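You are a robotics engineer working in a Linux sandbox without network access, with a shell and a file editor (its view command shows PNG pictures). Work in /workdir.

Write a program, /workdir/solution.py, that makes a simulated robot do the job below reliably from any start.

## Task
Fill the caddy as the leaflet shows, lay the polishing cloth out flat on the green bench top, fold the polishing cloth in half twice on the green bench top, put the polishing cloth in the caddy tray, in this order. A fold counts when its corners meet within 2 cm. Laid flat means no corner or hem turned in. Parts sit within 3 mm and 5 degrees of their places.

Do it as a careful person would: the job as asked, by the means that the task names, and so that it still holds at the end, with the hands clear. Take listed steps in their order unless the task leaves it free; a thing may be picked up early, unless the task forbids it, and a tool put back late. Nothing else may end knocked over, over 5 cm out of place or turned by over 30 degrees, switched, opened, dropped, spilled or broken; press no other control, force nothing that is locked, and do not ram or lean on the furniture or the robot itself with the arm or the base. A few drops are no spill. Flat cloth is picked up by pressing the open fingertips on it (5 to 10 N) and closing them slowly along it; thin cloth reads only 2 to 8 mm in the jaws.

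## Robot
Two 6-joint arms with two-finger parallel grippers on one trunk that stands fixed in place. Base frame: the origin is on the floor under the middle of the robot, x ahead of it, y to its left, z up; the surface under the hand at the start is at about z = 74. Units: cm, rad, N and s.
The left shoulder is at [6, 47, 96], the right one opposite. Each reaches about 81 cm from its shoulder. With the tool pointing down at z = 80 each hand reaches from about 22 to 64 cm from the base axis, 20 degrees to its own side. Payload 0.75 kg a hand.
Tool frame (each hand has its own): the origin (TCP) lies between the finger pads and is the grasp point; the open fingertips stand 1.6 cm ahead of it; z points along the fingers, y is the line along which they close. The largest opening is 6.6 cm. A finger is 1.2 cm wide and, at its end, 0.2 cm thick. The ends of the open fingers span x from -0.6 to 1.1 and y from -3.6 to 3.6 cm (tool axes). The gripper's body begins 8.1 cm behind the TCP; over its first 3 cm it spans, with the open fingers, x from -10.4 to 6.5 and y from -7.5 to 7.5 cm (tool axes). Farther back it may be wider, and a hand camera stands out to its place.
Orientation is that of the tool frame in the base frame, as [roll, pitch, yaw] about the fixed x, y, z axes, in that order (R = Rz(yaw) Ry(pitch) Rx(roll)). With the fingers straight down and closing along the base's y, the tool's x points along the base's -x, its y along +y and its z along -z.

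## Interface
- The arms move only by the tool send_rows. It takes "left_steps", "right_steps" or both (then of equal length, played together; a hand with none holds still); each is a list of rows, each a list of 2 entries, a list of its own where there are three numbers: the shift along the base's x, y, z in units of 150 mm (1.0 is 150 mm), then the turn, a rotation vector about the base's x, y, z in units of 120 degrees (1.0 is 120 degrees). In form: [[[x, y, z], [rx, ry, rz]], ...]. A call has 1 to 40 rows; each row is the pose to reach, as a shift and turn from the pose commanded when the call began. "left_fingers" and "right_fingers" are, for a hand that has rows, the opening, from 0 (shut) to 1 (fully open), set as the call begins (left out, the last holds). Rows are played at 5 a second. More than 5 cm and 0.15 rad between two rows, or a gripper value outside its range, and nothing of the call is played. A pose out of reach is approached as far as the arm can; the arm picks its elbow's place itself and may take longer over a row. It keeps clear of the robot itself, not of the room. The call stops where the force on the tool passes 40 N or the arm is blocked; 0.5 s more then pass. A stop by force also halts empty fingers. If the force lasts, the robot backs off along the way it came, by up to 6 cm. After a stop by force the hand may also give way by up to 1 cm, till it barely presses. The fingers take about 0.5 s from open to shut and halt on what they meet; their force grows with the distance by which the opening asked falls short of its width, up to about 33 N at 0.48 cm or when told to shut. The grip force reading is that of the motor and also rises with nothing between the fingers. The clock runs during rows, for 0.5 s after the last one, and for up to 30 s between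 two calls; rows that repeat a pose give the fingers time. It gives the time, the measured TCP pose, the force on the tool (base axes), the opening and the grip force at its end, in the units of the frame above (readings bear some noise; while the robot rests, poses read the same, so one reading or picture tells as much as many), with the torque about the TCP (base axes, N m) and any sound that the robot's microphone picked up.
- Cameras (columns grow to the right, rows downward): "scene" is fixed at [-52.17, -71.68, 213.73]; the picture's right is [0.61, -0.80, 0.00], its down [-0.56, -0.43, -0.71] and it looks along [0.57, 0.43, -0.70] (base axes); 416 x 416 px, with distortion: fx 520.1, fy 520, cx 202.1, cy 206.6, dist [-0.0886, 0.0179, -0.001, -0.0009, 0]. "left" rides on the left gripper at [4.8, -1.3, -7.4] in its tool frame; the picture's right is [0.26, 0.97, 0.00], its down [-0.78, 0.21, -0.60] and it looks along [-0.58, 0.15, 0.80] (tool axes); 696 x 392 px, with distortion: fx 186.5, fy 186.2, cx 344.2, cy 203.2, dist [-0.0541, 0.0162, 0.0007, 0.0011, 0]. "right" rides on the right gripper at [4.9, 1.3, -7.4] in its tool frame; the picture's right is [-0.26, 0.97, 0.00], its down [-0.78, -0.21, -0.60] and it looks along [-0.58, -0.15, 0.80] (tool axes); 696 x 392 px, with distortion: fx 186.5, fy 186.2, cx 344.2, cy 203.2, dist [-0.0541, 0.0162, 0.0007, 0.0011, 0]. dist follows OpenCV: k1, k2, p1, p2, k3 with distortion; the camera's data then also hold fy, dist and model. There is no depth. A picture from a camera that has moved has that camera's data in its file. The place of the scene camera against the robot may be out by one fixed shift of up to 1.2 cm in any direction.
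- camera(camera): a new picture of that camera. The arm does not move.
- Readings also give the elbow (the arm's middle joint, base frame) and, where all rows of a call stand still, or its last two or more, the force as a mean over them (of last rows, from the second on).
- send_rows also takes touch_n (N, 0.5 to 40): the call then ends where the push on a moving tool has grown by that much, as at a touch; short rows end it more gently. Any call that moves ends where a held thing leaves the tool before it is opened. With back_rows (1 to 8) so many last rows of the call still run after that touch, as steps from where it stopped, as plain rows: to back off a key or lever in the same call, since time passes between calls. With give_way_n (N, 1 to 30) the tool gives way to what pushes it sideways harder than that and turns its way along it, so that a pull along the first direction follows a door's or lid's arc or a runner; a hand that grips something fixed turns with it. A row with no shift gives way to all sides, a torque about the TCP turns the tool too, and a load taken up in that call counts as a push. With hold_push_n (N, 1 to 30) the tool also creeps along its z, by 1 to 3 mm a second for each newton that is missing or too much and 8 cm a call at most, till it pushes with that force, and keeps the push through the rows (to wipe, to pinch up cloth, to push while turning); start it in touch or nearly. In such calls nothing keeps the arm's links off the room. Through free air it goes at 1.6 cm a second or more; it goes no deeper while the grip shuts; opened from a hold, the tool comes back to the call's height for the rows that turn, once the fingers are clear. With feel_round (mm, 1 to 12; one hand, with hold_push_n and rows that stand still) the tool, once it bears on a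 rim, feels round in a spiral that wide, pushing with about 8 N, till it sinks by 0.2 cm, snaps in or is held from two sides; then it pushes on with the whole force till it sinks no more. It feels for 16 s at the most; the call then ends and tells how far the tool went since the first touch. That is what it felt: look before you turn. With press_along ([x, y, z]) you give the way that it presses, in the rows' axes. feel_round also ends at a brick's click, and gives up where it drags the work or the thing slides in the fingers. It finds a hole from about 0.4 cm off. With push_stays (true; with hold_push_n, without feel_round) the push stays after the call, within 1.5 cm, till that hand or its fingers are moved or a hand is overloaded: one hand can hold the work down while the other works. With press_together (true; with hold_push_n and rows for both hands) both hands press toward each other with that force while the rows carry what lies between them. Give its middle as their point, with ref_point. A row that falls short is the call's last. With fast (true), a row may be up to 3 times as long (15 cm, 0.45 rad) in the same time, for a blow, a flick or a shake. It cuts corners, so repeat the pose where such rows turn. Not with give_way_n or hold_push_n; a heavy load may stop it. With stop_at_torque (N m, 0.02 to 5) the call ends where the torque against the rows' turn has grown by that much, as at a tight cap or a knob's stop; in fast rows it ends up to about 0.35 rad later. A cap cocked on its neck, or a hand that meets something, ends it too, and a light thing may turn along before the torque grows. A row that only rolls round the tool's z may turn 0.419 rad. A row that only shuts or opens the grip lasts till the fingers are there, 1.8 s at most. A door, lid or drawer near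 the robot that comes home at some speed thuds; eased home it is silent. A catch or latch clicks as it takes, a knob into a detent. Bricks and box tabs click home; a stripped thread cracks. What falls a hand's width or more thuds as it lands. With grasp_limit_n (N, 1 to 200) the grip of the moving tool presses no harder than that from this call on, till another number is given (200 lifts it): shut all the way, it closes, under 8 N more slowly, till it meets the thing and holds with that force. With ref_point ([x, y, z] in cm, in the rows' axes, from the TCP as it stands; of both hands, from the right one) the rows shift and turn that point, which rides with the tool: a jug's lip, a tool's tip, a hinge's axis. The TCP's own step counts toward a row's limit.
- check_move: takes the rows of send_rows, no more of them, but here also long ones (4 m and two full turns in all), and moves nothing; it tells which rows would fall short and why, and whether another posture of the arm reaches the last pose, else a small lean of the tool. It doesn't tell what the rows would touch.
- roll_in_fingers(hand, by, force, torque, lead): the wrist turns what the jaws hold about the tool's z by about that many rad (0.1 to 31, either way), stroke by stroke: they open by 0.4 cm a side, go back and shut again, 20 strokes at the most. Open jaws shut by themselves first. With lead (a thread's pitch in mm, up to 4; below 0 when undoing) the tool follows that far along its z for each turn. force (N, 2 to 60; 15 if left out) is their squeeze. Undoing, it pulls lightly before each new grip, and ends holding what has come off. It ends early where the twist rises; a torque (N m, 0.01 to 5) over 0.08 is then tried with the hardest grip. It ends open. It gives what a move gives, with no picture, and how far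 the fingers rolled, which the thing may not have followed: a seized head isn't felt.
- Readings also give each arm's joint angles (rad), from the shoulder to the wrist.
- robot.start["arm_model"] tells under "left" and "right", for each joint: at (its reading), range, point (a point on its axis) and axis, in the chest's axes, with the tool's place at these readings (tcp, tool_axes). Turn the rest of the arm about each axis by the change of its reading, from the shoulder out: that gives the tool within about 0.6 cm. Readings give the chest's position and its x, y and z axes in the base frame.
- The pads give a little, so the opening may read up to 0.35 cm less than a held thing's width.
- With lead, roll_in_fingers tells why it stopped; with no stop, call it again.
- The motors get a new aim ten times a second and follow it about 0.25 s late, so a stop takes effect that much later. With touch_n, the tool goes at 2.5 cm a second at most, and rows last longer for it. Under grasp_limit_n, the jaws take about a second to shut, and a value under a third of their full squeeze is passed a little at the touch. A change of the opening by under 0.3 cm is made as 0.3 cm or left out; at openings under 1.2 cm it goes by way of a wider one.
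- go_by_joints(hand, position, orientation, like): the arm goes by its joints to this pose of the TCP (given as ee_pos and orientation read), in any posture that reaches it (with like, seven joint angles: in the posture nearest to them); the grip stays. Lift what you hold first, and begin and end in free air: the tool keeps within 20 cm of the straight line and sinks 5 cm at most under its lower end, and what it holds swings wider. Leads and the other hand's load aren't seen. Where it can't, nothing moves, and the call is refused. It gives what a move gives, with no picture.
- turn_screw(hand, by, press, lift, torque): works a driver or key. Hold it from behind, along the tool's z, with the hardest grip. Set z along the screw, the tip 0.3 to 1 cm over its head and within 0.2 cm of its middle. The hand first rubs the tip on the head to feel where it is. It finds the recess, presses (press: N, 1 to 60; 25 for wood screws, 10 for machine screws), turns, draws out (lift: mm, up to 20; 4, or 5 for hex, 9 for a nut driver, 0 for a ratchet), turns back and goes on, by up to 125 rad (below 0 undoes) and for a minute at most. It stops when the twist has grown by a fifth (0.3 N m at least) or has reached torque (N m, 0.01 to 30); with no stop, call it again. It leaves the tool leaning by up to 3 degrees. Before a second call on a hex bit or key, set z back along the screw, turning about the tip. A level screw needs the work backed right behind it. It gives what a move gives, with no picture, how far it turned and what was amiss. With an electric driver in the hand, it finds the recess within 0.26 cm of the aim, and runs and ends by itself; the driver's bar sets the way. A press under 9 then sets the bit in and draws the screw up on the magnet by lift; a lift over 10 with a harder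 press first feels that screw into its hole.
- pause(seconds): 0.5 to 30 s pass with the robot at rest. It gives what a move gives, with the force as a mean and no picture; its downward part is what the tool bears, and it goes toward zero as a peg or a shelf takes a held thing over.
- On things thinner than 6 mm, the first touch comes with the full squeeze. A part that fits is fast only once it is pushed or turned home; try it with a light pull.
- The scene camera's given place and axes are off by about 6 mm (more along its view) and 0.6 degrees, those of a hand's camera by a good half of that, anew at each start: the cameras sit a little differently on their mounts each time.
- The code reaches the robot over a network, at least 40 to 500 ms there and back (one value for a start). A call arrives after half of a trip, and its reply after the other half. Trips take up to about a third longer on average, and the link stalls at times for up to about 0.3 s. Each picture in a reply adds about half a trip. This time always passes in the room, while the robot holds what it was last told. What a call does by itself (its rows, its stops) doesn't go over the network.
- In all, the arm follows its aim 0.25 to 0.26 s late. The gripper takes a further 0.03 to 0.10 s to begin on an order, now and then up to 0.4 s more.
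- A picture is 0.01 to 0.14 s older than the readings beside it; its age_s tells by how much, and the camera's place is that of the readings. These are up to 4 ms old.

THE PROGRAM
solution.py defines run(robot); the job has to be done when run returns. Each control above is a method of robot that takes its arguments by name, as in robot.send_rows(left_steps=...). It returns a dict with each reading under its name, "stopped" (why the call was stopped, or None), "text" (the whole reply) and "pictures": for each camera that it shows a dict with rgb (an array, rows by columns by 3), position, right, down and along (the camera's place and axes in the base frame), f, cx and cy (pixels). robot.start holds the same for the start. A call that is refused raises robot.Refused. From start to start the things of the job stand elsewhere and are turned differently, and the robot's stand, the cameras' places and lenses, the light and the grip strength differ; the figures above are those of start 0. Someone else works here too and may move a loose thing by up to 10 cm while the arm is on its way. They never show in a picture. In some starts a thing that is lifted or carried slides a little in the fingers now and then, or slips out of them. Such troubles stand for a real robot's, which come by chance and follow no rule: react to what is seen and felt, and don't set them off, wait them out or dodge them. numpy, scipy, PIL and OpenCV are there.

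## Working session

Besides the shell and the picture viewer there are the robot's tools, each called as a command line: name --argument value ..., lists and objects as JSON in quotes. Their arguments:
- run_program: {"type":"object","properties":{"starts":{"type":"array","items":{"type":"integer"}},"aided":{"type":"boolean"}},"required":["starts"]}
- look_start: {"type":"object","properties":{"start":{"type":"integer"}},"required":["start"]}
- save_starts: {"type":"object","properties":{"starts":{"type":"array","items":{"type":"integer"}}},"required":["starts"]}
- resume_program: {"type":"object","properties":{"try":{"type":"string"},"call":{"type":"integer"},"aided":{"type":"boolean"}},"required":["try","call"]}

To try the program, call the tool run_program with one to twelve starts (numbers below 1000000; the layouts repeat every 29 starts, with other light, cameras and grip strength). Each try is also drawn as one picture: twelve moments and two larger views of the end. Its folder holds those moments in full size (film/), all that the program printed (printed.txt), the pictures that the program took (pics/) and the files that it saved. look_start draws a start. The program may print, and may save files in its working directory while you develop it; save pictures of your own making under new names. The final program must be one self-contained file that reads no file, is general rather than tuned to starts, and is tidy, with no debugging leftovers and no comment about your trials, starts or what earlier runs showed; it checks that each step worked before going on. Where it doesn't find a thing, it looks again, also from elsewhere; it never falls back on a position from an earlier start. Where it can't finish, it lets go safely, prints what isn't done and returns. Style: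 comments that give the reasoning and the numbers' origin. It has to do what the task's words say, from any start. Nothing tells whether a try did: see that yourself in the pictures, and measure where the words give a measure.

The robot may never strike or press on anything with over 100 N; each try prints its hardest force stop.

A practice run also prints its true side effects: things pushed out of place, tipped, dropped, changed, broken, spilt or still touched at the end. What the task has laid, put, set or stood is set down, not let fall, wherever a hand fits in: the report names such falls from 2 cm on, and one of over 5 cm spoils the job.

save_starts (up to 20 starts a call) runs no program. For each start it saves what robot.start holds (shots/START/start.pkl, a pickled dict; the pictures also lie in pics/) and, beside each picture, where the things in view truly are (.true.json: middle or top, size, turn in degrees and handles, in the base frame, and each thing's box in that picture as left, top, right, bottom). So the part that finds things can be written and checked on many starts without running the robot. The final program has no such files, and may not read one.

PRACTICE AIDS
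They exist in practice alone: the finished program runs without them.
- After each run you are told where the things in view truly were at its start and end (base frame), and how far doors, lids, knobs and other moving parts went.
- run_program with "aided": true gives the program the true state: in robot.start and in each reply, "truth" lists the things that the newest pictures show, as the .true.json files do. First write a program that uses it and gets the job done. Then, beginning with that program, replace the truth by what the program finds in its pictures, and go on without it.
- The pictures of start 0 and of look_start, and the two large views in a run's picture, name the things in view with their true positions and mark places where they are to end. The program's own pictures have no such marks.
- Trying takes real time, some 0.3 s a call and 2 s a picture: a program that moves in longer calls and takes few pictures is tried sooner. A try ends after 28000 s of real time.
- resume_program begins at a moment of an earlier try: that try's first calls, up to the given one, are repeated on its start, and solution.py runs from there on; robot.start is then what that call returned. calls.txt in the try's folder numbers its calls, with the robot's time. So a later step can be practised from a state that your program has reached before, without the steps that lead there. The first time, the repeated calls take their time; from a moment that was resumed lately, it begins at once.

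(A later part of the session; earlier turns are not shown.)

run_program --starts '[516,517,518,519,520,521,522,523,524,525,526,527]' --aided true

```text
start 516: the program ran to its end; ended at 464 s after 206 calls; force stops 0; side effects: none; picture: runs/056_start516/film.png
truly, at the start (base frame, cm): lemon oil bottle middle [41.3, 39.2, 79.9], turned 93.0 degrees; paste wax jar middle [26.0, 48.2, 75.9], turned 35.0 degrees; nut lubricant stick middle [36.6, 42.0, 79.2], turned -139.0 degrees; lacquer gloss bottle middle [51.1, 43.4, 80.7], turned -18.0 degrees; string cleaner bottle middle [32.9, 32.3, 77.7], turned 171.0 degrees; polishing cloth middle [48.3, -35.7, 76.0], its own corners [[44.1, -29.9, 74.1], [39.3, -37.9, 74.9], [55.9, -38.9, 74.1], [53.7, -25.7, 74.1]], 22% lying open; green bench top top [64.8, -1.5, 74.0], turned 90.0 degrees; caddy tray top [40.3, 19.0, 74.6], turned -90.0 degrees; care caddy middle [44.3, 19.0, 75.6], turned -90.0 degrees; brown work board middle [45.3, 38.5, 74.6], turned -90.0 degrees; caddy leaflet middle [77.5, 20.3, 87.3], turned -93.0 degrees
truly, at the end (base frame, cm): lemon oil bottle middle [41.3, 39.2, 79.9], turned 93.0 degrees; paste wax jar middle [26.0, 48.2, 75.9], turned 35.0 degrees; nut lubricant stick middle [36.6, 42.0, 79.2], turned -139.0 degrees; lacquer gloss bottle middle [51.1, 43.4, 80.7], turned -18.0 degrees; string cleaner bottle middle [32.9, 32.3, 77.7], turned 171.0 degrees; polishing cloth middle [41.6, -14.6, 74.4], its own corners [[44.6, -25.0, 74.6], [45.8, -24.9, 74.1], [46.4, -23.7, 74.2], [46.1, -23.3, 74.1]], 28% lying open; green bench top top [64.8, -1.5, 74.0], turned 90.0 degrees; caddy tray top [40.3, 19.0, 74.6], turned -90.0 degrees; brown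 work board middle [45.3, 38.5, 74.6], turned -90.0 degrees

start 517: the program ran to its end; ended at 429 s after 150 calls; force stops 0; side effects: none; picture: runs/056_start517/film.png
truly, at the start (base frame, cm): lemon oil bottle middle [50.6, 33.5, 77.4], turned 7.0 degrees; paste wax jar middle [35.8, 33.9, 78.2], turned 89.0 degrees; nut lubricant stick middle [57.2, 34.8, 79.2], turned -25.0 degrees; lacquer gloss bottle middle [38.0, 45.3, 79.5], turned 73.0 degrees; string cleaner bottle middle [51.4, 42.8, 79.7], turned -150.0 degrees; polishing cloth middle [51.1, -32.6, 75.9], its own corners [[47.8, -25.2, 74.1], [41.0, -32.0, 75.6], [59.1, -37.8, 74.1], [60.1, -25.7, 74.1]], 25% lying open; green bench top top [64.8, -1.5, 74.0], turned 90.0 degrees; caddy tray top [40.3, 19.0, 74.6], turned -90.0 degrees; brown work board middle [45.3, 38.5, 74.6], turned -90.0 degrees; care caddy middle [44.3, 19.0, 75.6], turned -90.0 degrees; caddy leaflet middle [79.6, 6.2, 87.3], turned -98.0 degrees
truly, at the end (base frame, cm): lemon oil bottle middle [50.6, 33.5, 77.4], turned 7.0 degrees; paste wax jar middle [35.8, 33.9, 78.2], turned 89.0 degrees; nut lubricant stick middle [57.2, 34.8, 79.2], turned -25.0 degrees; lacquer gloss bottle middle [38.0, 45.3, 79.5], turned 73.0 degrees; string cleaner bottle middle [51.4, 42.8, 79.7], turned -150.0 degrees; polishing cloth middle [44.5, -17.7, 74.4], its own corners [[49.9, -23.2, 75.4], [50.2, -4.7, 74.3], [30.5, -3.6, 74.1], [31.0, -22.2, 74.1]], 61% lying open; green bench top top [64.8, -1.5, 74.0], turned 90.0 degrees; caddy tray top [40.3, 19.0, 74.6], turned -90.0 degrees; brown work board middle [45.3, 38.5, 74.6], turned -90.0 degrees

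start 518: the program ran to its end; ended at 436 s after 189 calls; force stops 0; side effects: none; picture: runs/056_start518/film.png
truly, at the start (base frame, cm): lemon oil bottle middle [29.9, 42.6, 79.9], turned -148.0 degrees; paste wax jar middle [52.3, 31.9, 77.7], turned 103.0 degrees; nut lubricant stick middle [58.5, 47.8, 75.0], turned 0.0 degrees; lacquer gloss bottle middle [37.6, 51.6, 75.6], turned 179.0 degrees; string cleaner bottle middle [37.1, 34.7, 79.7], turned -45.0 degrees; polishing cloth middle [47.3, -30.8, 76.1], its own corners [[41.7, -25.3, 74.1], [38.5, -34.6, 75.1], [55.2, -31.9, 74.1], [51.9, -19.8, 74.1]], 23% lying open; green bench top top [64.8, -1.5, 74.0], turned 90.0 degrees; caddy tray top [40.3, 19.0, 74.6], turned -90.0 degrees; brown work board middle [45.3, 38.5, 74.6], turned -90.0 degrees; care caddy middle [44.3, 19.0, 75.6], turned -90.0 degrees; caddy leaflet middle [79.2, 20.2, 87.3], turned -84.0 degrees
truly, at the end (base frame, cm): lemon oil bottle middle [29.9, 42.6, 79.9], turned -148.0 degrees; paste wax jar middle [52.3, 31.9, 77.7], turned 103.0 degrees; nut lubricant stick middle [58.5, 47.8, 75.0], turned 0.0 degrees; lacquer gloss bottle middle [37.6, 51.6, 75.6], turned 179.0 degrees; string cleaner bottle middle [37.1, 34.7, 79.7], turned -45.0 degrees; polishing cloth middle [38.4, -13.7, 74.4], its own corners [[24.4, -15.1, 74.1], [23.8, -16.2, 74.4], [50.5, -25.2, 74.2], [50.7, -24.7, 74.1]], 44% lying open; green bench top top [64.8, -1.5, 74.0], turned 90.0 degrees; caddy tray top [40.3, 19.0, 74.6], turned -90.0 degrees; brown work board middle [45.3, 38.5, 74.6], turned -90.0 degrees; care caddy middle [44.3, 19.0, 75.6], turned -90.0 degrees

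start 519: the program ran to its end; ended at 457 s after 203 calls; force stops 0; side effects: none; picture: runs/056_start519/film.png
truly, at the start (base frame, cm): lemon oil bottle middle [46.6, 39.3, 79.9], turned -177.0 degrees; paste wax jar middle [32.0, 42.2, 78.2], turned -111.0 degrees; nut lubricant stick middle [66.6, 39.2, 75.0], turned -90.0 degrees; lacquer gloss bottle middle [57.1, 40.5, 80.7], turned -137.0 degrees; string cleaner bottle middle [46.3, 48.9, 75.2], turned 3.0 degrees; polishing cloth middle [43.9, -33.3, 76.2], its own corners [[40.2, -27.3, 74.1], [33.9, -33.5, 75.1], [51.1, -36.0, 74.1], [48.3, -25.1, 74.1]], 21% lying open; green bench top top [64.8, -1.5, 74.0], turned 90.0 degrees; caddy tray top [40.3, 19.0, 74.6], turned -90.0 degrees; care caddy middle [44.3, 19.0, 75.6], turned -90.0 degrees; brown work board middle [45.3, 38.5, 74.6], turned -90.0 degrees
truly, at the end (base frame, cm): lemon oil bottle middle [46.6, 39.3, 79.9], turned -177.0 degrees; paste wax jar middle [32.0, 42.2, 78.2], turned -111.0 degrees; nut lubricant stick middle [66.6, 39.2, 75.0], turned -90.0 degrees; lacquer gloss bottle middle [57.1, 40.5, 80.7], turned -137.0 degrees; string cleaner bottle middle [46.3, 48.9, 75.2], turned 3.0 degrees; polishing cloth middle [47.6, -17.7, 74.9], its own corners [[54.2, -0.1, 74.2], [59.1, -24.8, 74.1], [28.3, -26.3, 74.1], [52.4, -21.4, 75.3]], 43% lying open; green bench top top [64.8, -1.5, 74.0], turned 90.0 degrees; brown work board middle [45.3, 38.5, 74.6], turned -90.0 degrees

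start 520: the program ran to its end; ended at 404 s after 175 calls; force stops 0; side effects: none; picture: runs/056_start520/film.png
truly, at the start (base frame, cm): lemon oil bottle middle [55.1, 36.2, 79.9], turned -86.0 degrees; paste wax jar middle [45.2, 44.5, 75.9], turned -2.0 degrees; nut lubricant stick middle [64.9, 32.3, 77.4], turned 40.0 degrees; lacquer gloss bottle middle [38.5, 46.2, 75.6], turned 179.0 degrees; string cleaner bottle middle [55.4, 28.7, 79.7], turned 165.0 degrees; polishing cloth middle [52.5, -41.5, 76.0], its own corners [[45.1, -36.5, 74.8], [42.2, -43.5, 75.4], [62.9, -42.0, 74.1], [56.6, -30.9, 74.1]], 23% lying open; green bench top top [64.8, -6.5, 74.0], turned 90.0 degrees; caddy tray top [40.3, 14.0, 74.6], turned -90.0 degrees; care caddy middle [44.3, 14.0, 75.6], turned -90.0 degrees
truly, at the end (base frame, cm): lemon oil bottle middle [55.1, 36.2, 79.9], turned -86.0 degrees; paste wax jar middle [45.2, 44.5, 75.9], turned -2.0 degrees; nut lubricant stick middle [64.9, 32.3, 77.4], turned 40.0 degrees; lacquer gloss bottle middle [38.5, 46.2, 75.6], turned 179.0 degrees; string cleaner bottle middle [55.4, 28.7, 79.7], turned 165.0 degrees; polishing cloth middle [40.5, -12.5, 74.3], its own corners [[23.3, -13.9, 74.9], [24.1, -12.0, 74.1], [53.3, -23.9, 74.1], [52.7, -24.5, 74.2]], 48% lying open; green bench top top [64.8, -6.5, 74.0], turned 90.0 degrees; caddy tray top [40.5, 14.2, 74.6], turned -90.0 degrees; brown work board middle [45.3, 33.5, 74.6], turned -90.0 degrees

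start 521: the program ran to its end; ended at 542 s after 254 calls; force stops 0; side effects: none; picture: runs/056_start521/film.png
truly, at the start (base frame, cm): lemon oil bottle middle [61.1, 41.0, 79.9], turned -24.0 degrees; paste wax jar middle [31.7, 40.9, 78.2], turned 73.0 degrees; nut lubricant stick middle [56.0, 34.0, 79.2], turned 22.0 degrees; lacquer gloss bottle middle [39.4, 41.4, 80.7], turned 76.0 degrees; string cleaner bottle middle [48.0, 48.4, 75.2], turned -179.0 degrees; polishing cloth middle [53.0, -34.0, 75.7], its own corners [[45.8, -31.4, 74.1], [44.7, -39.9, 74.6], [62.9, -34.3, 74.1], [53.3, -21.1, 74.1]], 28% lying open; green bench top top [64.8, -1.5, 74.0], turned 90.0 degrees; caddy tray top [40.3, 19.0, 74.6], turned -90.0 degrees; brown work board middle [45.2, 38.3, 74.6], turned -91.0 degrees; care caddy middle [44.3, 19.0, 75.6], turned -90.0 degrees
truly, at the end (base frame, cm): lemon oil bottle middle [61.1, 41.0, 79.9], turned -24.0 degrees; paste wax jar middle [31.7, 40.9, 78.2], turned 73.0 degrees; nut lubricant stick middle [56.0, 34.0, 79.2], turned 22.0 degrees; lacquer gloss bottle middle [39.4, 41.4, 80.7], turned 76.0 degrees; string cleaner bottle middle [48.0, 48.4, 75.2], turned -179.0 degrees; polishing cloth middle [41.3, -14.7, 74.5], its own corners [[44.7, -25.3, 74.7], [43.2, -24.3, 75.7], [45.4, -23.9, 74.1], [45.0, -23.9, 74.2]], 28% lying open; green bench top top [64.8, -1.5, 74.0], turned 90.0 degrees; caddy tray top [40.3, 19.0, 74.6], turned -90.0 degrees; brown work board middle [45.2, 38.3, 74.6], turned -91.0 degrees

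start 522: the program ran to its end; ended at 402 s after 178 calls; force stops 0; side effects: none; picture: runs/056_start522/film.png
truly, at the start (base frame, cm): lemon oil bottle middle [49.4, 45.1, 78.7], turned -179.0 degrees; paste wax jar middle [52.0, 36.8, 78.2], turned -92.0 degrees; nut lubricant stick middle [57.6, 35.3, 79.2], turned -158.0 degrees; lacquer gloss bottle middle [59.7, 42.1, 80.7], turned -89.0 degrees; string cleaner bottle middle [32.9, 48.2, 75.2], turned 2.0 degrees; polishing cloth middle [46.2, -36.1, 75.9], its own corners [[39.7, -31.5, 74.1], [37.3, -40.2, 75.9], [53.5, -36.1, 74.1], [47.8, -24.8, 74.1]], 24% lying open; green bench top top [64.8, -1.5, 74.0], turned 90.0 degrees; caddy tray top [40.3, 19.0, 74.6], turned -90.0 degrees; care caddy middle [44.3, 19.0, 75.6], turned -90.0 degrees; brown work board middle [45.3, 38.5, 74.6], turned -90.0 degrees
truly, at the end (base frame, cm): lemon oil bottle middle [49.4, 45.1, 78.7], turned -179.0 degrees; paste wax jar middle [52.0, 36.8, 78.2], turned -92.0 degrees; nut lubricant stick middle [57.6, 35.3, 79.2], turned -158.0 degrees; lacquer gloss bottle middle [59.7, 42.1, 80.7], turned -89.0 degrees; string cleaner bottle middle [32.9, 48.2, 75.2], turned 2.0 degrees; polishing cloth middle [45.4, -12.6, 74.9], its own corners [[54.9, -24.8, 74.1], [61.6, -1.0, 76.3], [36.2, -7.0, 74.1], [28.8, -24.6, 74.5]], 52% lying open; green bench top top [64.8, -1.5, 74.0], turned 90.0 degrees; caddy tray top [40.3, 19.0, 74.6], turned -90.0 degrees; brown work board middle [45.3, 38.5, 74.6], turned -90.0 degrees

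start 523: the program ran to its end; ended at 657 s after 278 calls; force stops 1, the hardest at 40 N; side effects: none; picture: runs/056_start523/film.png
truly, at the start (base frame, cm): lemon oil bottle middle [51.5, 51.6, 79.9], turned 171.0 degrees; paste wax jar middle [28.1, 44.5, 78.2], turned -110.0 degrees; nut lubricant stick middle [45.3, 51.8, 79.2], turned 58.0 degrees; lacquer gloss bottle middle [35.6, 45.7, 80.7], turned -36.0 degrees; string cleaner bottle middle [61.0, 50.3, 78.5], turned 148.0 degrees; polishing cloth middle [52.0, -25.7, 76.0], its own corners [[46.1, -22.5, 74.1], [44.2, -31.6, 74.6], [60.4, -23.8, 74.1], [50.5, -14.5, 74.4]], 24% lying open; green bench top top [64.8, 8.5, 74.0], turned 90.0 degrees; caddy tray top [40.3, 29.0, 74.6], turned -90.0 degrees; care caddy middle [44.3, 29.0, 75.6], turned -90.0 degrees; brown work board middle [43.7, 47.4, 74.6], turned -88.0 degrees
truly, at the end (base frame, cm): lemon oil bottle middle [51.5, 51.6, 79.9], turned 171.0 degrees; paste wax jar middle [28.1, 44.5, 78.2], turned -110.0 degrees; nut lubricant stick middle [45.3, 51.8, 79.2], turned 58.0 degrees; lacquer gloss bottle middle [35.6, 45.7, 80.7], turned -36.0 degrees; string cleaner bottle middle [61.0, 50.3, 78.5], turned 148.0 degrees; polishing cloth middle [42.6, -11.7, 74.5], its own corners [[47.1, -20.9, 74.1], [38.7, -12.1, 75.6], [49.5, -20.8, 74.1], [46.7, -21.5, 74.5]], 27% lying open; green bench top top [64.8, 8.5, 74.0], turned 90.0 degrees; caddy tray top [40.3, 29.0, 74.6], turned -90.0 degrees; brown work board middle [43.7, 47.4, 74.6], turned -88.0 degrees; care caddy middle [44.3, 29.0, 75.6], turned -90.0 degrees

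start 524: the program ran to its end; ended at 507 s after 188 calls; force stops 0; side effects: none; picture: runs/056_start524/film.png
truly, at the start (base frame, cm): lemon oil bottle middle [52.3, 42.7, 79.9], turned -121.0 degrees; paste wax jar middle [31.7, 42.3, 78.2], turned -119.0 degrees; nut lubricant stick middle [61.7, 42.2, 78.0], turned 82.0 degrees; lacquer gloss bottle middle [56.8, 35.3, 80.7], turned -30.0 degrees; string cleaner bottle middle [46.1, 39.6, 79.7], turned 16.0 degrees; polishing cloth middle [46.0, -33.5, 76.1], its own corners [[41.5, -28.0, 74.1], [36.7, -35.5, 75.7], [53.8, -36.6, 74.1], [52.7, -22.2, 74.1]], 23% lying open; green bench top top [64.8, -1.5, 74.0], turned 90.0 degrees; caddy tray top [40.3, 19.0, 74.6], turned -90.0 degrees; care caddy middle [44.3, 19.0, 75.6], turned -90.0 degrees
truly, at the end (base frame, cm): lemon oil bottle middle [52.3, 42.7, 79.9], turned -121.0 degrees; paste wax jar middle [31.7, 42.3, 78.2], turned -119.0 degrees; nut lubricant stick middle [61.7, 42.2, 78.0], turned 82.0 degrees; lacquer gloss bottle middle [56.8, 35.3, 80.7], turned -30.0 degrees; string cleaner bottle middle [46.1, 39.6, 79.7], turned 16.0 degrees; polishing cloth middle [44.5, -11.1, 74.5], its own corners [[53.8, -16.3, 74.7], [44.5, -19.7, 74.3], [45.2, -21.9, 74.1], [54.3, -16.9, 74.7]], 32% lying open; green bench top top [64.8, -1.5, 74.0], turned 90.0 degrees; caddy tray top [40.3, 19.0, 74.6], turned -90.0 degrees; brown work board middle [44.2, 38.5, 74.6], turned -90.0 degrees

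start 525: the program ran to its end; ended at 662 s after 275 calls; force stops 0; side effects: none; picture: runs/056_start525/film.png
truly, at the start (base frame, cm): lemon oil bottle middle [52.8, 34.0, 79.9], turned 15.0 degrees; paste wax jar middle [27.8, 47.7, 75.9], turned 2.0 degrees; nut lubricant stick middle [45.4, 44.1, 78.0], turned 90.0 degrees; lacquer gloss bottle middle [38.8, 42.2, 80.7], turned 62.0 degrees; string cleaner bottle middle [61.7, 28.7, 75.2], turned 2.0 degrees; polishing cloth middle [50.5, -34.6, 75.9], its own corners [[43.2, -30.9, 74.1], [43.2, -40.6, 74.8], [60.1, -34.5, 74.1], [49.8, -22.3, 74.1]], 25% lying open; green bench top top [64.8, -1.5, 74.0], turned 90.0 degrees; caddy tray top [40.3, 19.0, 74.6], turned -90.0 degrees; care caddy middle [44.3, 19.0, 75.6], turned -90.0 degrees; brown work board middle [46.9, 38.0, 74.6], turned -89.0 degrees
truly, at the end (base frame, cm): lemon oil bottle middle [52.8, 34.0, 79.9], turned 15.0 degrees; paste wax jar middle [27.8, 47.7, 75.9], turned 2.0 degrees; nut lubricant stick middle [45.4, 44.1, 78.0], turned 90.0 degrees; lacquer gloss bottle middle [38.8, 42.2, 80.7], turned 62.0 degrees; string cleaner bottle middle [61.7, 28.7, 75.2], turned 2.0 degrees; polishing cloth middle [40.4, -12.6, 74.3], its own corners [[52.4, -24.8, 74.3], [23.2, -13.0, 74.1], [23.8, -12.7, 74.1], [53.1, -24.3, 74.3]], 49% lying open; green bench top top [64.8, -1.5, 74.0], turned 90.0 degrees; caddy tray top [40.3, 19.0, 74.6], turned -90.0 degrees; brown work board middle [46.9, 38.0, 74.6], turned -89.0 degrees

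start 526: the program ran to its end; ended at 427 s after 199 calls; force stops 0; side effects: none; picture: runs/056_start526/film.png
truly, at the start (base frame, cm): lemon oil bottle middle [41.9, 48.0, 79.9], turned 49.0 degrees; paste wax jar middle [29.7, 43.8, 78.2], turned -108.0 degrees; nut lubricant stick middle [31.9, 38.3, 77.2], turned 3.0 degrees; lacquer gloss bottle middle [52.9, 46.1, 80.7], turned 122.0 degrees; string cleaner bottle middle [55.8, 39.6, 79.7], turned 176.0 degrees; polishing cloth middle [42.6, -28.1, 75.9], its own corners [[35.7, -21.2, 74.1], [33.5, -29.8, 75.4], [43.4, -25.6, 79.2], [47.2, -18.1, 74.1]], 21% lying open; green bench top top [64.8, 3.5, 74.0], turned 90.0 degrees; caddy tray top [40.3, 24.0, 74.6], turned -90.0 degrees; care caddy middle [44.3, 24.0, 75.6], turned -90.0 degrees; brown work board middle [45.2, 43.5, 74.6], turned -89.0 degrees
truly, at the end (base frame, cm): lemon oil bottle middle [41.9, 48.0, 79.9], turned 49.0 degrees; paste wax jar middle [29.7, 43.8, 78.2], turned -108.0 degrees; nut lubricant stick middle [31.9, 38.3, 77.2], turned 3.0 degrees; lacquer gloss bottle middle [52.9, 46.1, 80.7], turned 122.0 degrees; string cleaner bottle middle [55.8, 39.6, 79.7], turned 176.0 degrees; polishing cloth middle [40.7, -14.4, 74.5], its own corners [[41.6, -24.1, 75.1], [45.0, -23.0, 74.1], [44.7, -23.5, 74.2], [44.4, -25.2, 74.6]], 28% lying open; green bench top top [64.8, 3.5, 74.0], turned 90.0 degrees; caddy tray top [40.3, 24.0, 74.6], turned -90.0 degrees; brown work board middle [45.2, 43.5, 74.6], turned -89.0 degrees; care caddy middle [44.3, 24.0, 75.6], turned -90.0 degrees

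start 527: the program ran to its end; ended at 527 s after 222 calls; force stops 0; side effects: none; picture: runs/056_start527/film.png
truly, at the start (base frame, cm): lemon oil bottle middle [52.3, 43.2, 79.9], turned -158.0 degrees; paste wax jar middle [46.1, 48.8, 75.9], turned 0.0 degrees; nut lubricant stick middle [58.7, 35.5, 79.2], turned 179.0 degrees; lacquer gloss bottle middle [37.2, 33.8, 80.7], turned -166.0 degrees; string cleaner bottle middle [28.1, 36.2, 78.5], turned 79.0 degrees; polishing cloth middle [45.0, -30.5, 75.9], its own corners [[38.5, -26.4, 74.1], [36.2, -35.4, 75.9], [53.7, -29.9, 74.1], [45.9, -20.5, 74.3]], 23% lying open; green bench top top [64.8, -1.5, 74.0], turned 90.0 degrees; caddy tray top [40.3, 19.0, 74.6], turned -90.0 degrees; brown work board middle [45.3, 38.5, 74.6], turned -90.0 degrees; care caddy middle [44.3, 19.0, 75.6], turned -90.0 degrees
truly, at the end (base frame, cm): lemon oil bottle middle [52.3, 43.2, 79.9], turned -158.0 degrees; paste wax jar middle [46.1, 48.8, 75.9], turned 0.0 degrees; nut lubricant stick middle [58.7, 35.5, 79.2], turned 179.0 degrees; lacquer gloss bottle middle [37.2, 33.8, 80.7], turned -166.0 degrees; string cleaner bottle middle [28.1, 36.2, 78.5], turned 79.0 degrees; polishing cloth middle [45.4, -18.2, 74.5], its own corners [[29.5, -4.2, 74.1], [47.4, -3.5, 74.3], [50.2, -26.7, 74.2], [34.2, -35.0, 74.1]], 75% lying open; green bench top top [64.8, -1.5, 74.0], turned 90.0 degrees; caddy tray top [40.3, 19.0, 74.6], turned -90.0 degrees; brown work board middle [45.3, 38.5, 74.6], turned -90.0 degrees
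```

```bash
cd /workdir; for s in 516 517 518 519 520 521 522 523 524 525 526 527; do echo "== $s"; grep -hE "^LOOK|TROUBLE|ABORT|Error" runs/056_start$s/log.txt | grep -v "LOOK heap" | sed -E 's/ open [0-9.]+ top.*//; s/^LOOK //' | awk '/fold_|TROUBLE|trouble/{print; next}{print $1,$3,$5,$6,$7,$8,$9,$10}' | cut -c1-175; done
```

```text
== 516
open_out 242.2 0.71 [20.57, 32.5, 29.39, 24.95] 1.71
lay_flat 320.3 1.02 [31.94, 31.59, 31.55, 31.3] 0.46
fold_once 156 378.4 2 0.52 [31.63, 15.95, 32.54, 15.88] 0.33 T[[24.4,-15.5,0.1],[24.8,-16.1,1.0],[54.9,-25.3,0.3],[54.4,-24.7,0.1]]
fold_again 206 463.8 2 0.27 [15.59, 15.62, 16.27, 18.19] 1.21 T[[45.1,-24.7,0.6],[46.3,-24.6,0.1],[46.9,-23.4,0.2],[46.6,-23.0,0.1]]
ABORT       
== 517
open_out 279.3 0.62 [21.19, 28.65, 26.13, 22.96] 1.16
turn_round 350.8 0.62 [22.91, 23.93, 25.22, 26.75] 1.24
turn_round 427.6 0.61 [21.86, 24.81, 25.74, 25.65] 0.83
ABORT       
== 518
open_out 227.2 0.79 [23.96, 30.98, 26.21, 30.87] 0.66
lay_flat 304.0 1.0 [31.54, 31.44, 31.13, 30.99] 0.54
fold_once 143 354.1 1 0.52 [32.02, 15.82, 31.97, 15.58] 0.35 T[[23.6,-15.7,0.1],[23.7,-15.9,0.4],[53.9,-24.8,0.2],[53.9,-24.2,0.1]]
TROUBLE fold_again the cloth has slipped out
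trouble 189 436.1 1 0.45 [27.35, 15.94, 28.54, 15.72] 1.25 T[[24.2,-14.7,0.1],[23.6,-15.8,0.4],[50.4,-24.4,0.2],[50.6,-23.8,0.1]]
ABORT       
== 519
TROUBLE open_out the hands were stopped: stopped in row 14 (right hand): the held thing left the tool; the commanded pose is now the measured one
let_go 88.8 0.19 [21.32, 15.73, 13.67, 12.04] 4.22
open_out 273.4 0.33 [32.91, 16.53, 8.22, 21.5] 2.0
open_out 456.8 0.42 [51.39, 13.12, 33.31, 25.11] 15.92
ABORT       
== 520
open_out 190.6 0.83 [27.21, 31.03, 25.11, 31.08] 0.94
lay_flat 266.1 0.98 [30.35, 31.8, 31.04, 30.9] 0.59
fold_once 128 324.8 2 0.51 [31.56, 15.65, 31.95, 15.6] 0.36 T[[24.6,-15.1,0.5],[24.9,-15.4,0.1],[55.3,-23.9,0.1],[54.7,-24.6,0.2]]
TROUBLE fold_again the lower layer stayed on the bench
trouble 175 403.6 2 0.49 [29.88, 15.33, 31.2, 16.0] 0.83 T[[23.8,-13.7,0.9],[24.6,-11.8,0.1],[53.7,-23.8,0.1],[53.1,-24.4,0.2]]
ABORT       
== 521
open_out 212.4 0.84 [21.87, 31.23, 31.08, 31.68] 1.85
lay_flat 284.7 0.97 [28.57, 31.71, 31.57, 31.5] 2.01
turn_round 347.4 0.76 [21.08, 30.97, 26.4, 31.94] 0.95
lay_flat 413.4 1.01 [31.53, 31.32, 31.18, 31.69] 0.66
fold_once 203 466.3 1 0.52 [31.92, 15.72, 32.26, 15.8] 0.44 T[[23.9,-15.5,0.1],[24.1,-15.9,0.1],[54.2,-25.0,0.1],[54.0,-25.0,0.2]]
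fold_again 254 541.6 2 0.27 [15.7, 15.72, 15.85, 17.91] 1.75 T[[44.6,-24.9,0.7],[43.0,-23.9,1.7],[45.2,-23.5,0.1],[44.8,-23.5,0.2]]
ABORT       
== 522
open_out 215.7 0.39 [22.17, 16.98, 36.83, 15.56] 2.49
open_out 402.0 0.5 [24.12, 19.61, 26.93, 26.43] 3.72
ABORT       
== 523
TROUBLE open_out the cloth has slipped out
let_go 258.4 0.18 [12.22, 12.52, 14.68, 15.17] 2.57
open_out 433.8 0.79 [22.3, 31.85, 28.5, 30.12] 2.56
lay_flat 508.8 0.99 [30.76, 31.69, 31.29, 31.0] 0.61
fold_once 226 566.5 2 0.51 [31.74, 15.94, 31.97, 15.47] 0.44 T[[54.3,-24.1,0.1],[23.8,-15.8,0.4],[23.6,-15.9,0.6],[53.8,-24.9,0.5]]
fold_again 278 656.3 2 0.26 [15.31, 15.83, 16.35, 16.06] 1.31 T[[46.5,-21.4,0.1],[38.2,-12.5,1.6],[49.0,-21.3,0.1],[46.1,-22.0,0.5]]
ABORT       
== 524
open_out 253.9 0.89 [27.61, 31.72, 29.56, 29.7] 1.7
lay_flat 340.7 1.01 [31.58, 31.58, 31.7, 31.19] 0.7
fold_once 138 402.0 2 0.52 [32.08, 15.76, 32.39, 15.57] 0.46 T[[24.2,-15.6,0.1],[53.8,-22.4,0.9],[54.7,-24.6,1.1],[24.4,-16.0,0.2]]
fold_again 188 506.2 2 0.3 [16.41, 20.94, 20.65, 14.5] 4.64 T[[54.2,-16.4,0.7],[44.9,-19.8,0.3],[45.6,-22.0,0.1],[54.7,-17.0,0.7]]
ABORT       
== 525
open_out 229.6 0.89 [26.4, 31.33, 29.76, 31.26] 1.7
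turn_round 301.0 0.77 [23.32, 31.31, 24.15, 31.83] 0.82
lay_flat 381.1 0.99 [31.25, 31.6, 30.07, 31.48] 0.95
turn_round 450.5 0.8 [24.64, 31.4, 25.41, 31.92] 0.89
lay_flat 529.2 1.01 [31.34, 31.86, 31.37, 31.36] 0.48
fold_once 229 581.8 1 0.52 [32.06, 16.0, 32.13, 15.75] 0.29 T[[53.9,-25.0,0.2],[23.9,-15.6,0.2],[24.6,-15.7,0.1],[54.6,-24.4,0.2]]
TROUBLE fold_again the lower layer stayed on the bench
trouble 275 661.5 1 0.49 [29.0, 15.65, 32.2, 15.96] 1.06 T[[52.2,-24.8,0.3],[23.1,-12.7,0.1],[23.7,-12.4,0.1],[52.9,-24.3,0.3]]
ABORT       
== 526
open_out 218.1 0.9 [31.46, 31.96, 27.93, 28.55] 1.55
lay_flat 290.3 1.03 [31.77, 31.95, 31.9, 31.25] 0.34
fold_once 151 346.7 3 0.52 [31.98, 15.65, 32.29, 15.73] 0.36 T[[23.9,-15.7,0.0],[54.2,-24.6,0.1],[54.2,-25.4,0.3],[24.1,-16.0,0.1]]
fold_again 199 427.2 2 0.27 [16.44, 15.77, 15.76, 18.23] 2.32 T[[41.6,-23.9,1.1],[45.0,-22.8,0.1],[44.7,-23.3,0.2],[44.4,-25.0,0.6]]
ABORT       
== 527
open_out 239.5 0.51 [27.35, 16.28, 25.58, 21.8] 2.61
open_out 458.7 0.6 [23.49, 25.98, 18.32, 31.69] 2.5
turn_round 527.0 0.76 [24.92, 31.23, 24.49, 29.57] 1.26
ABORT       
```

```bash
cd /workdir; for s in 516 521 526 518 520 525 523 524; do echo "== $s $(head -3 runs/056_start$s/log.txt | grep -o "'more': [0-9.]*")"; sed -n '/^LOOK fold_once/,$p' runs/056_start$s/log.txt | grep -vE "^LOOK|  front|drawing|near|ABORT" | sed -E 's/ open [0-9.]+ top.*//; s/0\.([0-9]{2})[0-9]{6,}/0.\1/' | python3 -c "
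import sys,re,json
near=None
for l in sys.stdin:
    l=l.rstrip()
    if 'T[[' in l:
        a,t=l.split('T[[');C=json.loads('[['+t)
        if near is None: near=sorted(range(4),key=lambda i:C[i][0])
        l=a+' N'+str([C[i] for i in near[:2]]).replace(' ','')+' F'+str([C[i][:2] for i in near[2:]]).replace(' ','')
    print(l.replace(', ',','))
" | cut -c1-170; done
```

```text
== 516 'more': 1.6
  end 158 [24.63,-13.11] 0.88 25.05  N[[24.4,-15.5,0.1],[24.8,-16.1,1.0]] F[[54.4,-24.7],[54.9,-25.3]]
  down [-0.16,-0.67,6.58,10.6]  N[[24.5,-15.3,0.1],[25.0,-16.0,1.1]] F[[54.4,-24.7],[54.9,-25.3]]
  risen [-0.26,0.3,4.88,2.5]  N[[23.8,-14.9,0.9],[24.0,-15.8,1.6]] F[[53.4,-24.5],[53.9,-25.1]]
   rising [26.75,-12.33,75.06] 2.92  N[[24.9,-14.9,2.4],[25.4,-15.7,2.9]] F[[53.4,-24.5],[53.6,-25.0]]
   rising [26.7,-12.15,75.55] 2.22  N[[25.3,-14.8,3.0],[25.6,-15.7,3.3]] F[[53.4,-24.5],[53.6,-25.0]]
   rising [26.44,-12.1,75.62] 1.32  N[[25.5,-14.7,3.2],[25.8,-15.6,3.5]] F[[53.4,-24.5],[53.6,-25.0]]
  shut [26.39,-12.08,75.65] 0.23 404.4  N[[26.0,-14.7,3.3],[26.7,-15.6,3.8]] F[[53.4,-24.5],[53.6,-25.0]]
  down 0.23  N[[26.9,-15.3,3.6],[27.5,-16.1,4.1]] F[[53.4,-24.5],[53.6,-25.0]]
  fold end 179 [-0.71,0.2] 0.93 [27.61,-1.61,74.1]
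  shut [1.89,-0.08,0.2,9.6]  N[[27.1,-15.0,4.0],[27.6,-15.8,4.5]] F[[53.4,-24.5],[53.6,-25.0]]
  lifted 190 0.2 0.23 stayed 0.16 [0.7,12.18,0.0]  N[[27.6,-15.2,7.0],[28.1,-16.4,7.2]] F[[53.4,-24.5],[53.6,-25.0]]
  dragged  N[[22.3,-13.9,12.4],[23.1,-14.9,12.8]] F[[46.1,-22.1],[46.3,-22.6]]
  far 193 [52.23,-7.47,74.0] [46.4,-22.64,74.0]  N[[30.2,-16.5,12.0],[30.5,-17.5,12.2]] F[[46.1,-22.0],[46.3,-22.6]]
  pushed 195 16 -0.57  N[[41.7,-20.5,5.2],[41.8,-21.5,5.3]] F[[46.1,-22.0],[46.3,-22.6]]
  laid [44.63,-18.97,74.0] [44.6,-18.14,75.2]  N[[43.5,-20.4,3.0],[44.4,-21.4,3.5]] F[[46.3,-22.5],[46.6,-23.0]]
  released  N[[45.1,-24.7,0.6],[46.3,-24.6,0.1]] F[[46.6,-23.0],[46.9,-23.4]]
== 521 'more': 1.9
  end 205 [24.35,-13.12] 0.89 24.5  N[[23.9,-15.5,0.1],[24.1,-15.9,0.1]] F[[54.0,-25.0],[54.2,-25.0]]
  down [-0.21,-0.66,6.57,12.5]  N[[23.9,-15.5,0.2],[24.2,-15.9,0.1]] F[[54.0,-25.0],[54.2,-25.0]]
  risen [-0.42,0.43,4.38,2.1]  N[[23.7,-15.5,3.1],[23.2,-15.2,0.4]] F[[52.2,-24.5],[52.6,-24.5]]
   rising [26.28,-12.01,75.43] 2.98  N[[24.4,-15.1,4.1],[23.2,-14.7,1.4]] F[[52.2,-24.5],[52.6,-24.5]]
   rising [26.1,-12.34,75.43] 2.18  N[[24.7,-15.3,4.1],[24.2,-15.6,3.1]] F[[52.2,-24.5],[52.6,-24.5]]
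   rising [25.54,-12.15,75.71] 1.27  N[[24.2,-15.2,3.8],[23.9,-15.4,3.0]] F[[52.2,-24.5],[52.6,-24.5]]
  shut [25.6,-12.11,75.81] 0.24 488.1  N[[25.4,-15.4,4.3],[24.9,-15.3,3.6]] F[[52.0,-24.4],[52.5,-24.4]]
  down 0.24  N[[26.3,-15.9,4.4],[25.6,-15.7,3.6]] F[[52.1,-24.4],[52.5,-24.4]]
  fold end 227 [-2.23,-0.4] 0.92 [25.77,-2.18,74.1]
  shut [1.15,0.27,0.66,9.1]  N[[26.5,-15.8,4.6],[25.8,-15.6,3.9]] F[[52.1,-24.4],[52.5,-24.4]]
  lifted 238 0.27 0.24 stayed 0.0 [0.7,11.25,0.0]  N[[26.9,-16.5,7.5],[26.8,-16.2,6.9]] F[[52.1,-24.4],[52.5,-24.4]]
  dragged  N[[21.9,-15.0,13.1],[21.6,-14.7,12.4]] F[[44.7,-22.8],[45.2,-22.8]]
  far 241 [51.08,-8.15,74.0] [45.05,-22.91,74.0]  N[[29.3,-17.5,12.6],[29.1,-17.3,11.8]] F[[44.7,-22.8],[45.2,-22.8]]
  pushed 243 16 -0.36  N[[39.4,-21.5,5.5],[39.5,-21.5,4.8]] F[[44.7,-22.8],[45.2,-22.8]]
  laid [43.55,-19.27,74.0] [43.6,-18.69,75.25]  N[[41.6,-21.8,3.1],[42.1,-21.9,2.4]] F[[44.9,-23.1],[45.3,-23.1]]
  released  N[[44.6,-24.9,0.7],[43.0,-23.9,1.7]] F[[44.8,-23.5],[45.2,-23.5]]
== 526 'more': 1.3
  end 153 [24.4,-13.0] 0.91 24.65  N[[23.9,-15.7,0.0],[24.1,-16.0,0.1]] F[[54.2,-24.6],[54.2,-25.4]]
  down [-0.21,-0.88,6.58,11.2]  N[[24.0,-15.5,0.1],[24.3,-15.8,0.2]] F[[54.2,-24.6],[54.2,-25.4]]
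  risen [-0.2,0.51,4.95,-3.5]  N[[23.4,-14.9,0.8],[23.4,-15.2,1.3]] F[[53.0,-24.5],[53.0,-25.2]]
   rising [26.56,-12.38,75.05] 3.05  N[[24.1,-14.7,2.0],[24.7,-15.3,3.1]] F[[53.0,-24.5],[53.0,-25.2]]
   rising [26.5,-12.12,75.6] 2.15  N[[24.3,-14.6,2.7],[24.8,-15.0,3.8]] F[[53.0,-24.5],[53.0,-25.2]]
   rising [26.04,-12.16,75.62] 1.25  N[[24.6,-15.0,2.8],[24.9,-15.0,4.1]] F[[53.0,-24.5],[53.0,-25.2]]
  shut [26.03,-12.21,75.72] 0.24 366.6  N[[25.4,-15.3,3.4],[25.7,-15.2,4.8]] F[[52.9,-24.5],[52.6,-25.1]]
  down 0.24  N[[26.8,-15.8,3.7],[26.6,-15.6,5.1]] F[[52.9,-24.5],[52.6,-25.1]]
  fold end 173 [-1.25,0.2] 0.87 [26.56,-1.73,74.1]
  shut [1.56,-0.01,0.49,9.9]  N[[27.0,-15.7,4.0],[26.7,-15.5,5.5]] F[[52.9,-24.5],[52.6,-25.1]]
  lifted 183 0.16 0.24 stayed 0.0 [0.7,11.85,0.0]  N[[27.8,-16.2,6.9],[27.3,-16.3,8.2]] F[[52.8,-24.4],[52.5,-24.9]]
  dragged  N[[22.2,-14.5,12.4],[21.7,-14.8,13.7]] F[[45.0,-22.7],[44.7,-23.2]]
  far 186 [51.52,-8.66,74.0] [44.75,-23.16,74.0]  N[[29.7,-17.1,11.7],[29.4,-17.2,12.9]] F[[45.0,-22.7],[44.7,-23.2]]
  pushed 188 16 -0.5  N[[39.5,-21.3,5.0],[39.1,-21.2,6.2]] F[[45.0,-22.7],[44.7,-23.2]]
  laid [43.27,-19.41,74.0] [43.44,-19.04,75.17]  N[[42.0,-22.2,2.3],[41.7,-22.1,3.7]] F[[45.0,-22.7],[44.7,-23.2]]
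  released  N[[41.6,-23.9,1.1],[44.4,-25.0,0.6]] F[[45.0,-22.8],[44.7,-23.3]]
== 518 'more': 1.9
  end 145 [24.16,-13.39] 0.87 24.45  N[[23.6,-15.7,0.1],[23.7,-15.9,0.4]] F[[53.9,-24.8],[53.9,-24.2]]
  down [-0.24,-0.71,6.57,10.0]  N[[23.7,-15.6,0.1],[23.8,-15.7,0.4]] F[[53.9,-24.8],[53.9,-24.2]]
  risen [-0.19,0.22,4.28,5.6]  N[[22.8,-14.8,0.0],[23.4,-15.1,0.5]] F[[52.2,-24.6],[52.2,-24.1]]
   rising [25.8,-12.69,75.14] 3.11  N[[22.5,-14.1,-0.1],[23.5,-15.7,1.7]] F[[51.4,-24.5],[51.5,-24.0]]
   rising [25.72,-12.44,75.52] 2.21  N[[22.4,-13.9,0.9],[24.0,-15.5,4.3]] F[[51.4,-24.5],[51.5,-24.0]]
   rising [25.71,-12.62,75.73] 1.27  N[[22.7,-13.6,1.3],[24.7,-15.4,4.8]] F[[50.9,-24.5],[51.1,-24.0]]
  shut [25.71,-12.68,75.84] 0.3 383.3  N[[22.5,-13.4,0.0],[25.7,-14.9,4.9]] F[[50.4,-24.4],[50.6,-23.8]]
  down 0.3  N[[22.6,-13.5,0.6],[26.0,-15.4,4.9]] F[[50.4,-24.4],[50.6,-23.8]]
  fold end 165 [-2.94,-0.4] 0.86 [24.67,-2.55,74.1]
  shut [1.46,0.17,0.0,8.3]  N[[22.7,-13.8,0.1],[26.2,-15.3,5.1]] F[[50.4,-24.4],[50.6,-23.8]]
TROUBLE fold_again the cloth has slipped out
== 520 'more': 1.3
  end 130 [25.07,-12.64] 0.89 25.1  N[[24.6,-15.1,0.5],[24.9,-15.4,0.1]] F[[54.7,-24.6],[55.3,-23.9]]
  down [-0.53,-0.87,6.59,11.5]  N[[24.7,-14.9,0.6],[25.0,-15.3,0.1]] F[[54.7,-24.6],[55.3,-23.9]]
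  risen [-0.59,0.57,4.67,-5.1]  N[[24.1,-15.0,2.3],[23.7,-15.0,0.4]] F[[53.1,-24.4],[53.7,-23.7]]
   rising [26.8,-11.7,75.18] 2.96  N[[25.0,-14.9,3.0],[23.6,-15.0,0.4]] F[[53.1,-24.4],[53.7,-23.7]]
   rising [26.84,-11.66,75.55] 2.17  N[[25.5,-14.9,3.4],[23.6,-15.0,0.4]] F[[53.1,-24.4],[53.7,-23.7]]
   rising [26.08,-11.77,75.67] 1.27  N[[25.0,-14.9,3.2],[23.6,-15.0,0.4]] F[[53.1,-24.4],[53.7,-23.7]]
  shut [26.06,-11.81,75.71] 0.16 348.0  N[[25.8,-14.9,3.2],[23.6,-15.0,0.4]] F[[53.1,-24.4],[53.7,-23.7]]
  down 0.16  N[[26.8,-15.3,3.2],[23.6,-15.0,0.4]] F[[53.1,-24.4],[53.7,-23.7]]
  fold end 150 [-1.41,0.4] 0.92 [27.57,-1.27,74.1]
  shut [1.76,0.34,0.2,10.3]  N[[27.1,-15.1,3.5],[23.5,-14.4,0.2]] F[[53.1,-24.4],[53.7,-23.7]]
  lifted 160 0.2 0.16 stayed 1.0 [0.7,12.14,0.0]  N[[28.1,-15.6,6.6],[24.7,-11.7,0.2]] F[[53.1,-24.4],[53.7,-23.8]]
TROUBLE fold_again the lower layer stayed on the bench
== 525 'more': 1.6
  end 231 [24.66,-13.1] 0.92 24.65  N[[23.9,-15.6,0.2],[24.6,-15.7,0.1]] F[[53.9,-25.0],[54.6,-24.4]]
  down [-0.5,-0.82,6.6,11.2]  N[[24.0,-15.5,0.2],[24.6,-15.7,0.1]] F[[53.9,-25.0],[54.6,-24.4]]
  risen [-0.48,0.57,4.44,-3.1]  N[[23.1,-14.9,2.0],[23.4,-15.1,0.3]] F[[52.3,-24.8],[53.0,-24.3]]
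   rising [26.39,-12.2,75.08] 3.06  N[[23.8,-14.8,2.9],[23.7,-15.0,1.1]] F[[52.3,-24.8],[53.0,-24.3]]
   rising [26.37,-12.29,75.36] 2.16  N[[24.2,-14.8,3.3],[23.9,-14.9,1.5]] F[[52.3,-24.8],[53.0,-24.3]]
   rising [25.6,-12.13,75.77] 1.35  N[[23.7,-14.7,3.0],[23.3,-15.1,0.2]] F[[52.3,-24.8],[53.0,-24.3]]
  shut [25.56,-12.14,75.78] 0.18 607.9  N[[24.7,-14.8,3.5],[23.3,-15.1,0.1]] F[[52.3,-24.8],[53.0,-24.3]]
  down 0.18  N[[26.2,-15.2,4.0],[23.3,-15.1,0.2]] F[[52.3,-24.8],[53.0,-24.3]]
  fold end 252 [-1.18,0.2] 0.94 [26.85,-1.32,74.1]
  shut [1.65,0.15,0.18,9.7]  N[[26.6,-15.0,4.3],[23.2,-14.9,0.0]] F[[52.3,-24.8],[53.0,-24.3]]
  lifted 262 0.18 0.18 stayed 1.0 [0.7,12.35,0.0]  N[[27.3,-15.7,7.3],[23.7,-12.7,-0.1]] F[[52.3,-24.8],[53.0,-24.3]]
TROUBLE fold_again the lower layer stayed on the bench
== 523 'more': 1.3
  end 228 [24.04,-12.9] 0.92 24.05  N[[23.6,-15.9,0.6],[23.8,-15.8,0.4]] F[[53.8,-24.9],[54.3,-24.1]]
  short 229  (row 4: the arm would meet the robot's body; short by 0.5 cm and 0.0 rad) [[1.07,0.44,2.06,-0.11,0.41,2.68]]
  down [-0.36,-0.95,6.6,14.3]  N[[23.8,-15.6,0.8],[24.0,-15.5,0.6]] F[[53.8,-24.9],[54.3,-24.1]]
  risen [-0.59,0.53,4.95,-4.3]  N[[22.7,-15.1,1.2],[23.0,-15.2,0.9]] F[[52.5,-24.7],[53.1,-24.0]]
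   rising [26.03,-11.89,75.11] 3.04  N[[23.4,-14.8,2.1],[23.6,-14.9,1.6]] F[[52.5,-24.7],[53.1,-24.0]]
   rising [25.86,-11.78,75.6] 2.24  N[[24.3,-14.6,3.2],[24.3,-14.9,2.5]] F[[52.5,-24.7],[53.1,-24.0]]
   rising [25.2,-11.87,75.6] 1.35  N[[23.5,-14.8,2.4],[23.6,-15.0,1.8]] F[[52.5,-24.7],[53.1,-24.0]]
  shut [25.17,-11.87,75.63] 0.2 592.4  N[[24.7,-14.7,3.1],[24.4,-15.0,2.4]] F[[52.5,-24.7],[53.1,-24.0]]
  down 0.2  N[[25.6,-15.0,3.2],[25.0,-15.1,2.5]] F[[52.5,-24.7],[53.1,-24.0]]
  fold end 251 [-0.59,0.2] 0.93 [26.73,-1.28,74.1]
  shut [1.22,0.01,0.66,9.7]  N[[25.6,-14.7,3.6],[25.3,-14.9,3.0]] F[[52.5,-24.7],[53.1,-24.0]]
  lifted 262 0.2 0.17 stayed 0.0 [0.7,12.17,0.0]  N[[26.4,-15.0,6.6],[26.2,-15.1,6.0]] F[[52.4,-24.7],[53.1,-24.0]]
  dragged  N[[21.4,-13.9,11.8],[21.4,-13.8,11.1]] F[[45.6,-22.1],[46.2,-21.4]]
  far 265 [52.26,-7.23,74.0] [46.64,-20.51,74.0]  N[[29.3,-16.5,11.2],[29.2,-16.2,10.4]] F[[45.5,-22.1],[46.2,-21.4]]
  pushed 267 16 -0.84  N[[42.2,-19.1,4.7],[37.0,-11.5,2.3]] F[[45.6,-22.0],[46.2,-21.4]]
  laid [44.75,-16.66,74.0] [44.78,-16.14,75.13]  N[[43.7,-19.0,2.6],[38.1,-12.2,1.7]] F[[46.1,-21.9],[46.7,-21.3]]
  released  N[[49.0,-21.3,0.1],[38.2,-12.5,1.6]] F[[46.1,-22.0],[46.5,-21.4]]
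== 524 'more': 1.9
  end 140 [24.43,-12.75] 0.89 24.8  N[[24.2,-15.6,0.1],[24.4,-16.0,0.2]] F[[53.8,-22.4],[54.7,-24.6]]
  down [-0.17,-0.77,6.58,9.3]  N[[24.3,-15.5,0.1],[24.5,-15.8,0.2]] F[[53.8,-22.4],[54.6,-24.6]]
  risen [-0.33,0.22,4.51,1.6]  N[[24.2,-15.4,0.5],[24.0,-15.7,0.9]] F[[52.7,-22.2],[53.5,-24.4]]
   rising [26.6,-11.86,75.04] 3.01  N[[24.2,-14.4,1.4],[24.6,-15.0,2.7]] F[[52.4,-22.2],[53.1,-24.4]]
   rising [26.44,-11.99,75.55] 2.2  N[[24.8,-14.3,2.9],[25.1,-15.2,3.7]] F[[52.4,-22.2],[53.1,-24.4]]
   rising [26.03,-11.66,75.61] 1.29  N[[24.3,-14.5,2.9],[24.8,-15.2,4.1]] F[[52.4,-22.2],[53.1,-24.4]]
  shut [26.08,-11.66,75.7] 0.24 433.4  N[[25.1,-14.5,3.5],[25.5,-15.2,4.5]] F[[52.4,-22.2],[53.1,-24.4]]
  down 0.24  N[[26.0,-15.0,4.0],[26.4,-15.8,4.9]] F[[52.4,-22.2],[53.1,-24.4]]
  fold end 160 [-0.94,0.0] 0.93 [26.76,-1.51,74.1]
  shut [1.34,-0.11,0.17,10.3]  N[[26.5,-15.1,4.5],[26.7,-15.6,5.3]] F[[52.4,-22.2],[53.1,-24.3]]
  lifted 172 0.17 0.24 stayed 0.15 [0.7,11.78,0.0]  N[[27.6,-15.8,7.3],[27.3,-16.3,8.0]] F[[52.4,-22.2],[53.1,-24.3]]
  dragged  N[[22.2,-14.1,12.9],[22.0,-14.4,13.8]] F[[44.7,-20.3],[45.3,-22.5]]
  far 175 [51.71,-8.03,74.0] [46.03,-21.67,74.0]  N[[29.9,-16.6,12.3],[29.7,-16.8,13.1]] F[[44.7,-20.3],[45.4,-22.5]]
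  pushed 177 16 -0.9  N[[40.8,-19.8,5.5],[40.6,-19.8,6.4]] F[[44.7,-20.3],[45.4,-22.5]]
  laid [44.06,-17.81,74.0] [43.92,-17.23,75.17]  N[[43.1,-20.2,3.0],[43.1,-20.4,3.9]] F[[44.7,-20.3],[45.4,-22.6]]
  released  N[[49.4,-15.5,3.0],[54.7,-17.0,0.8]] F[[44.9,-19.8],[45.6,-22.0]]
```

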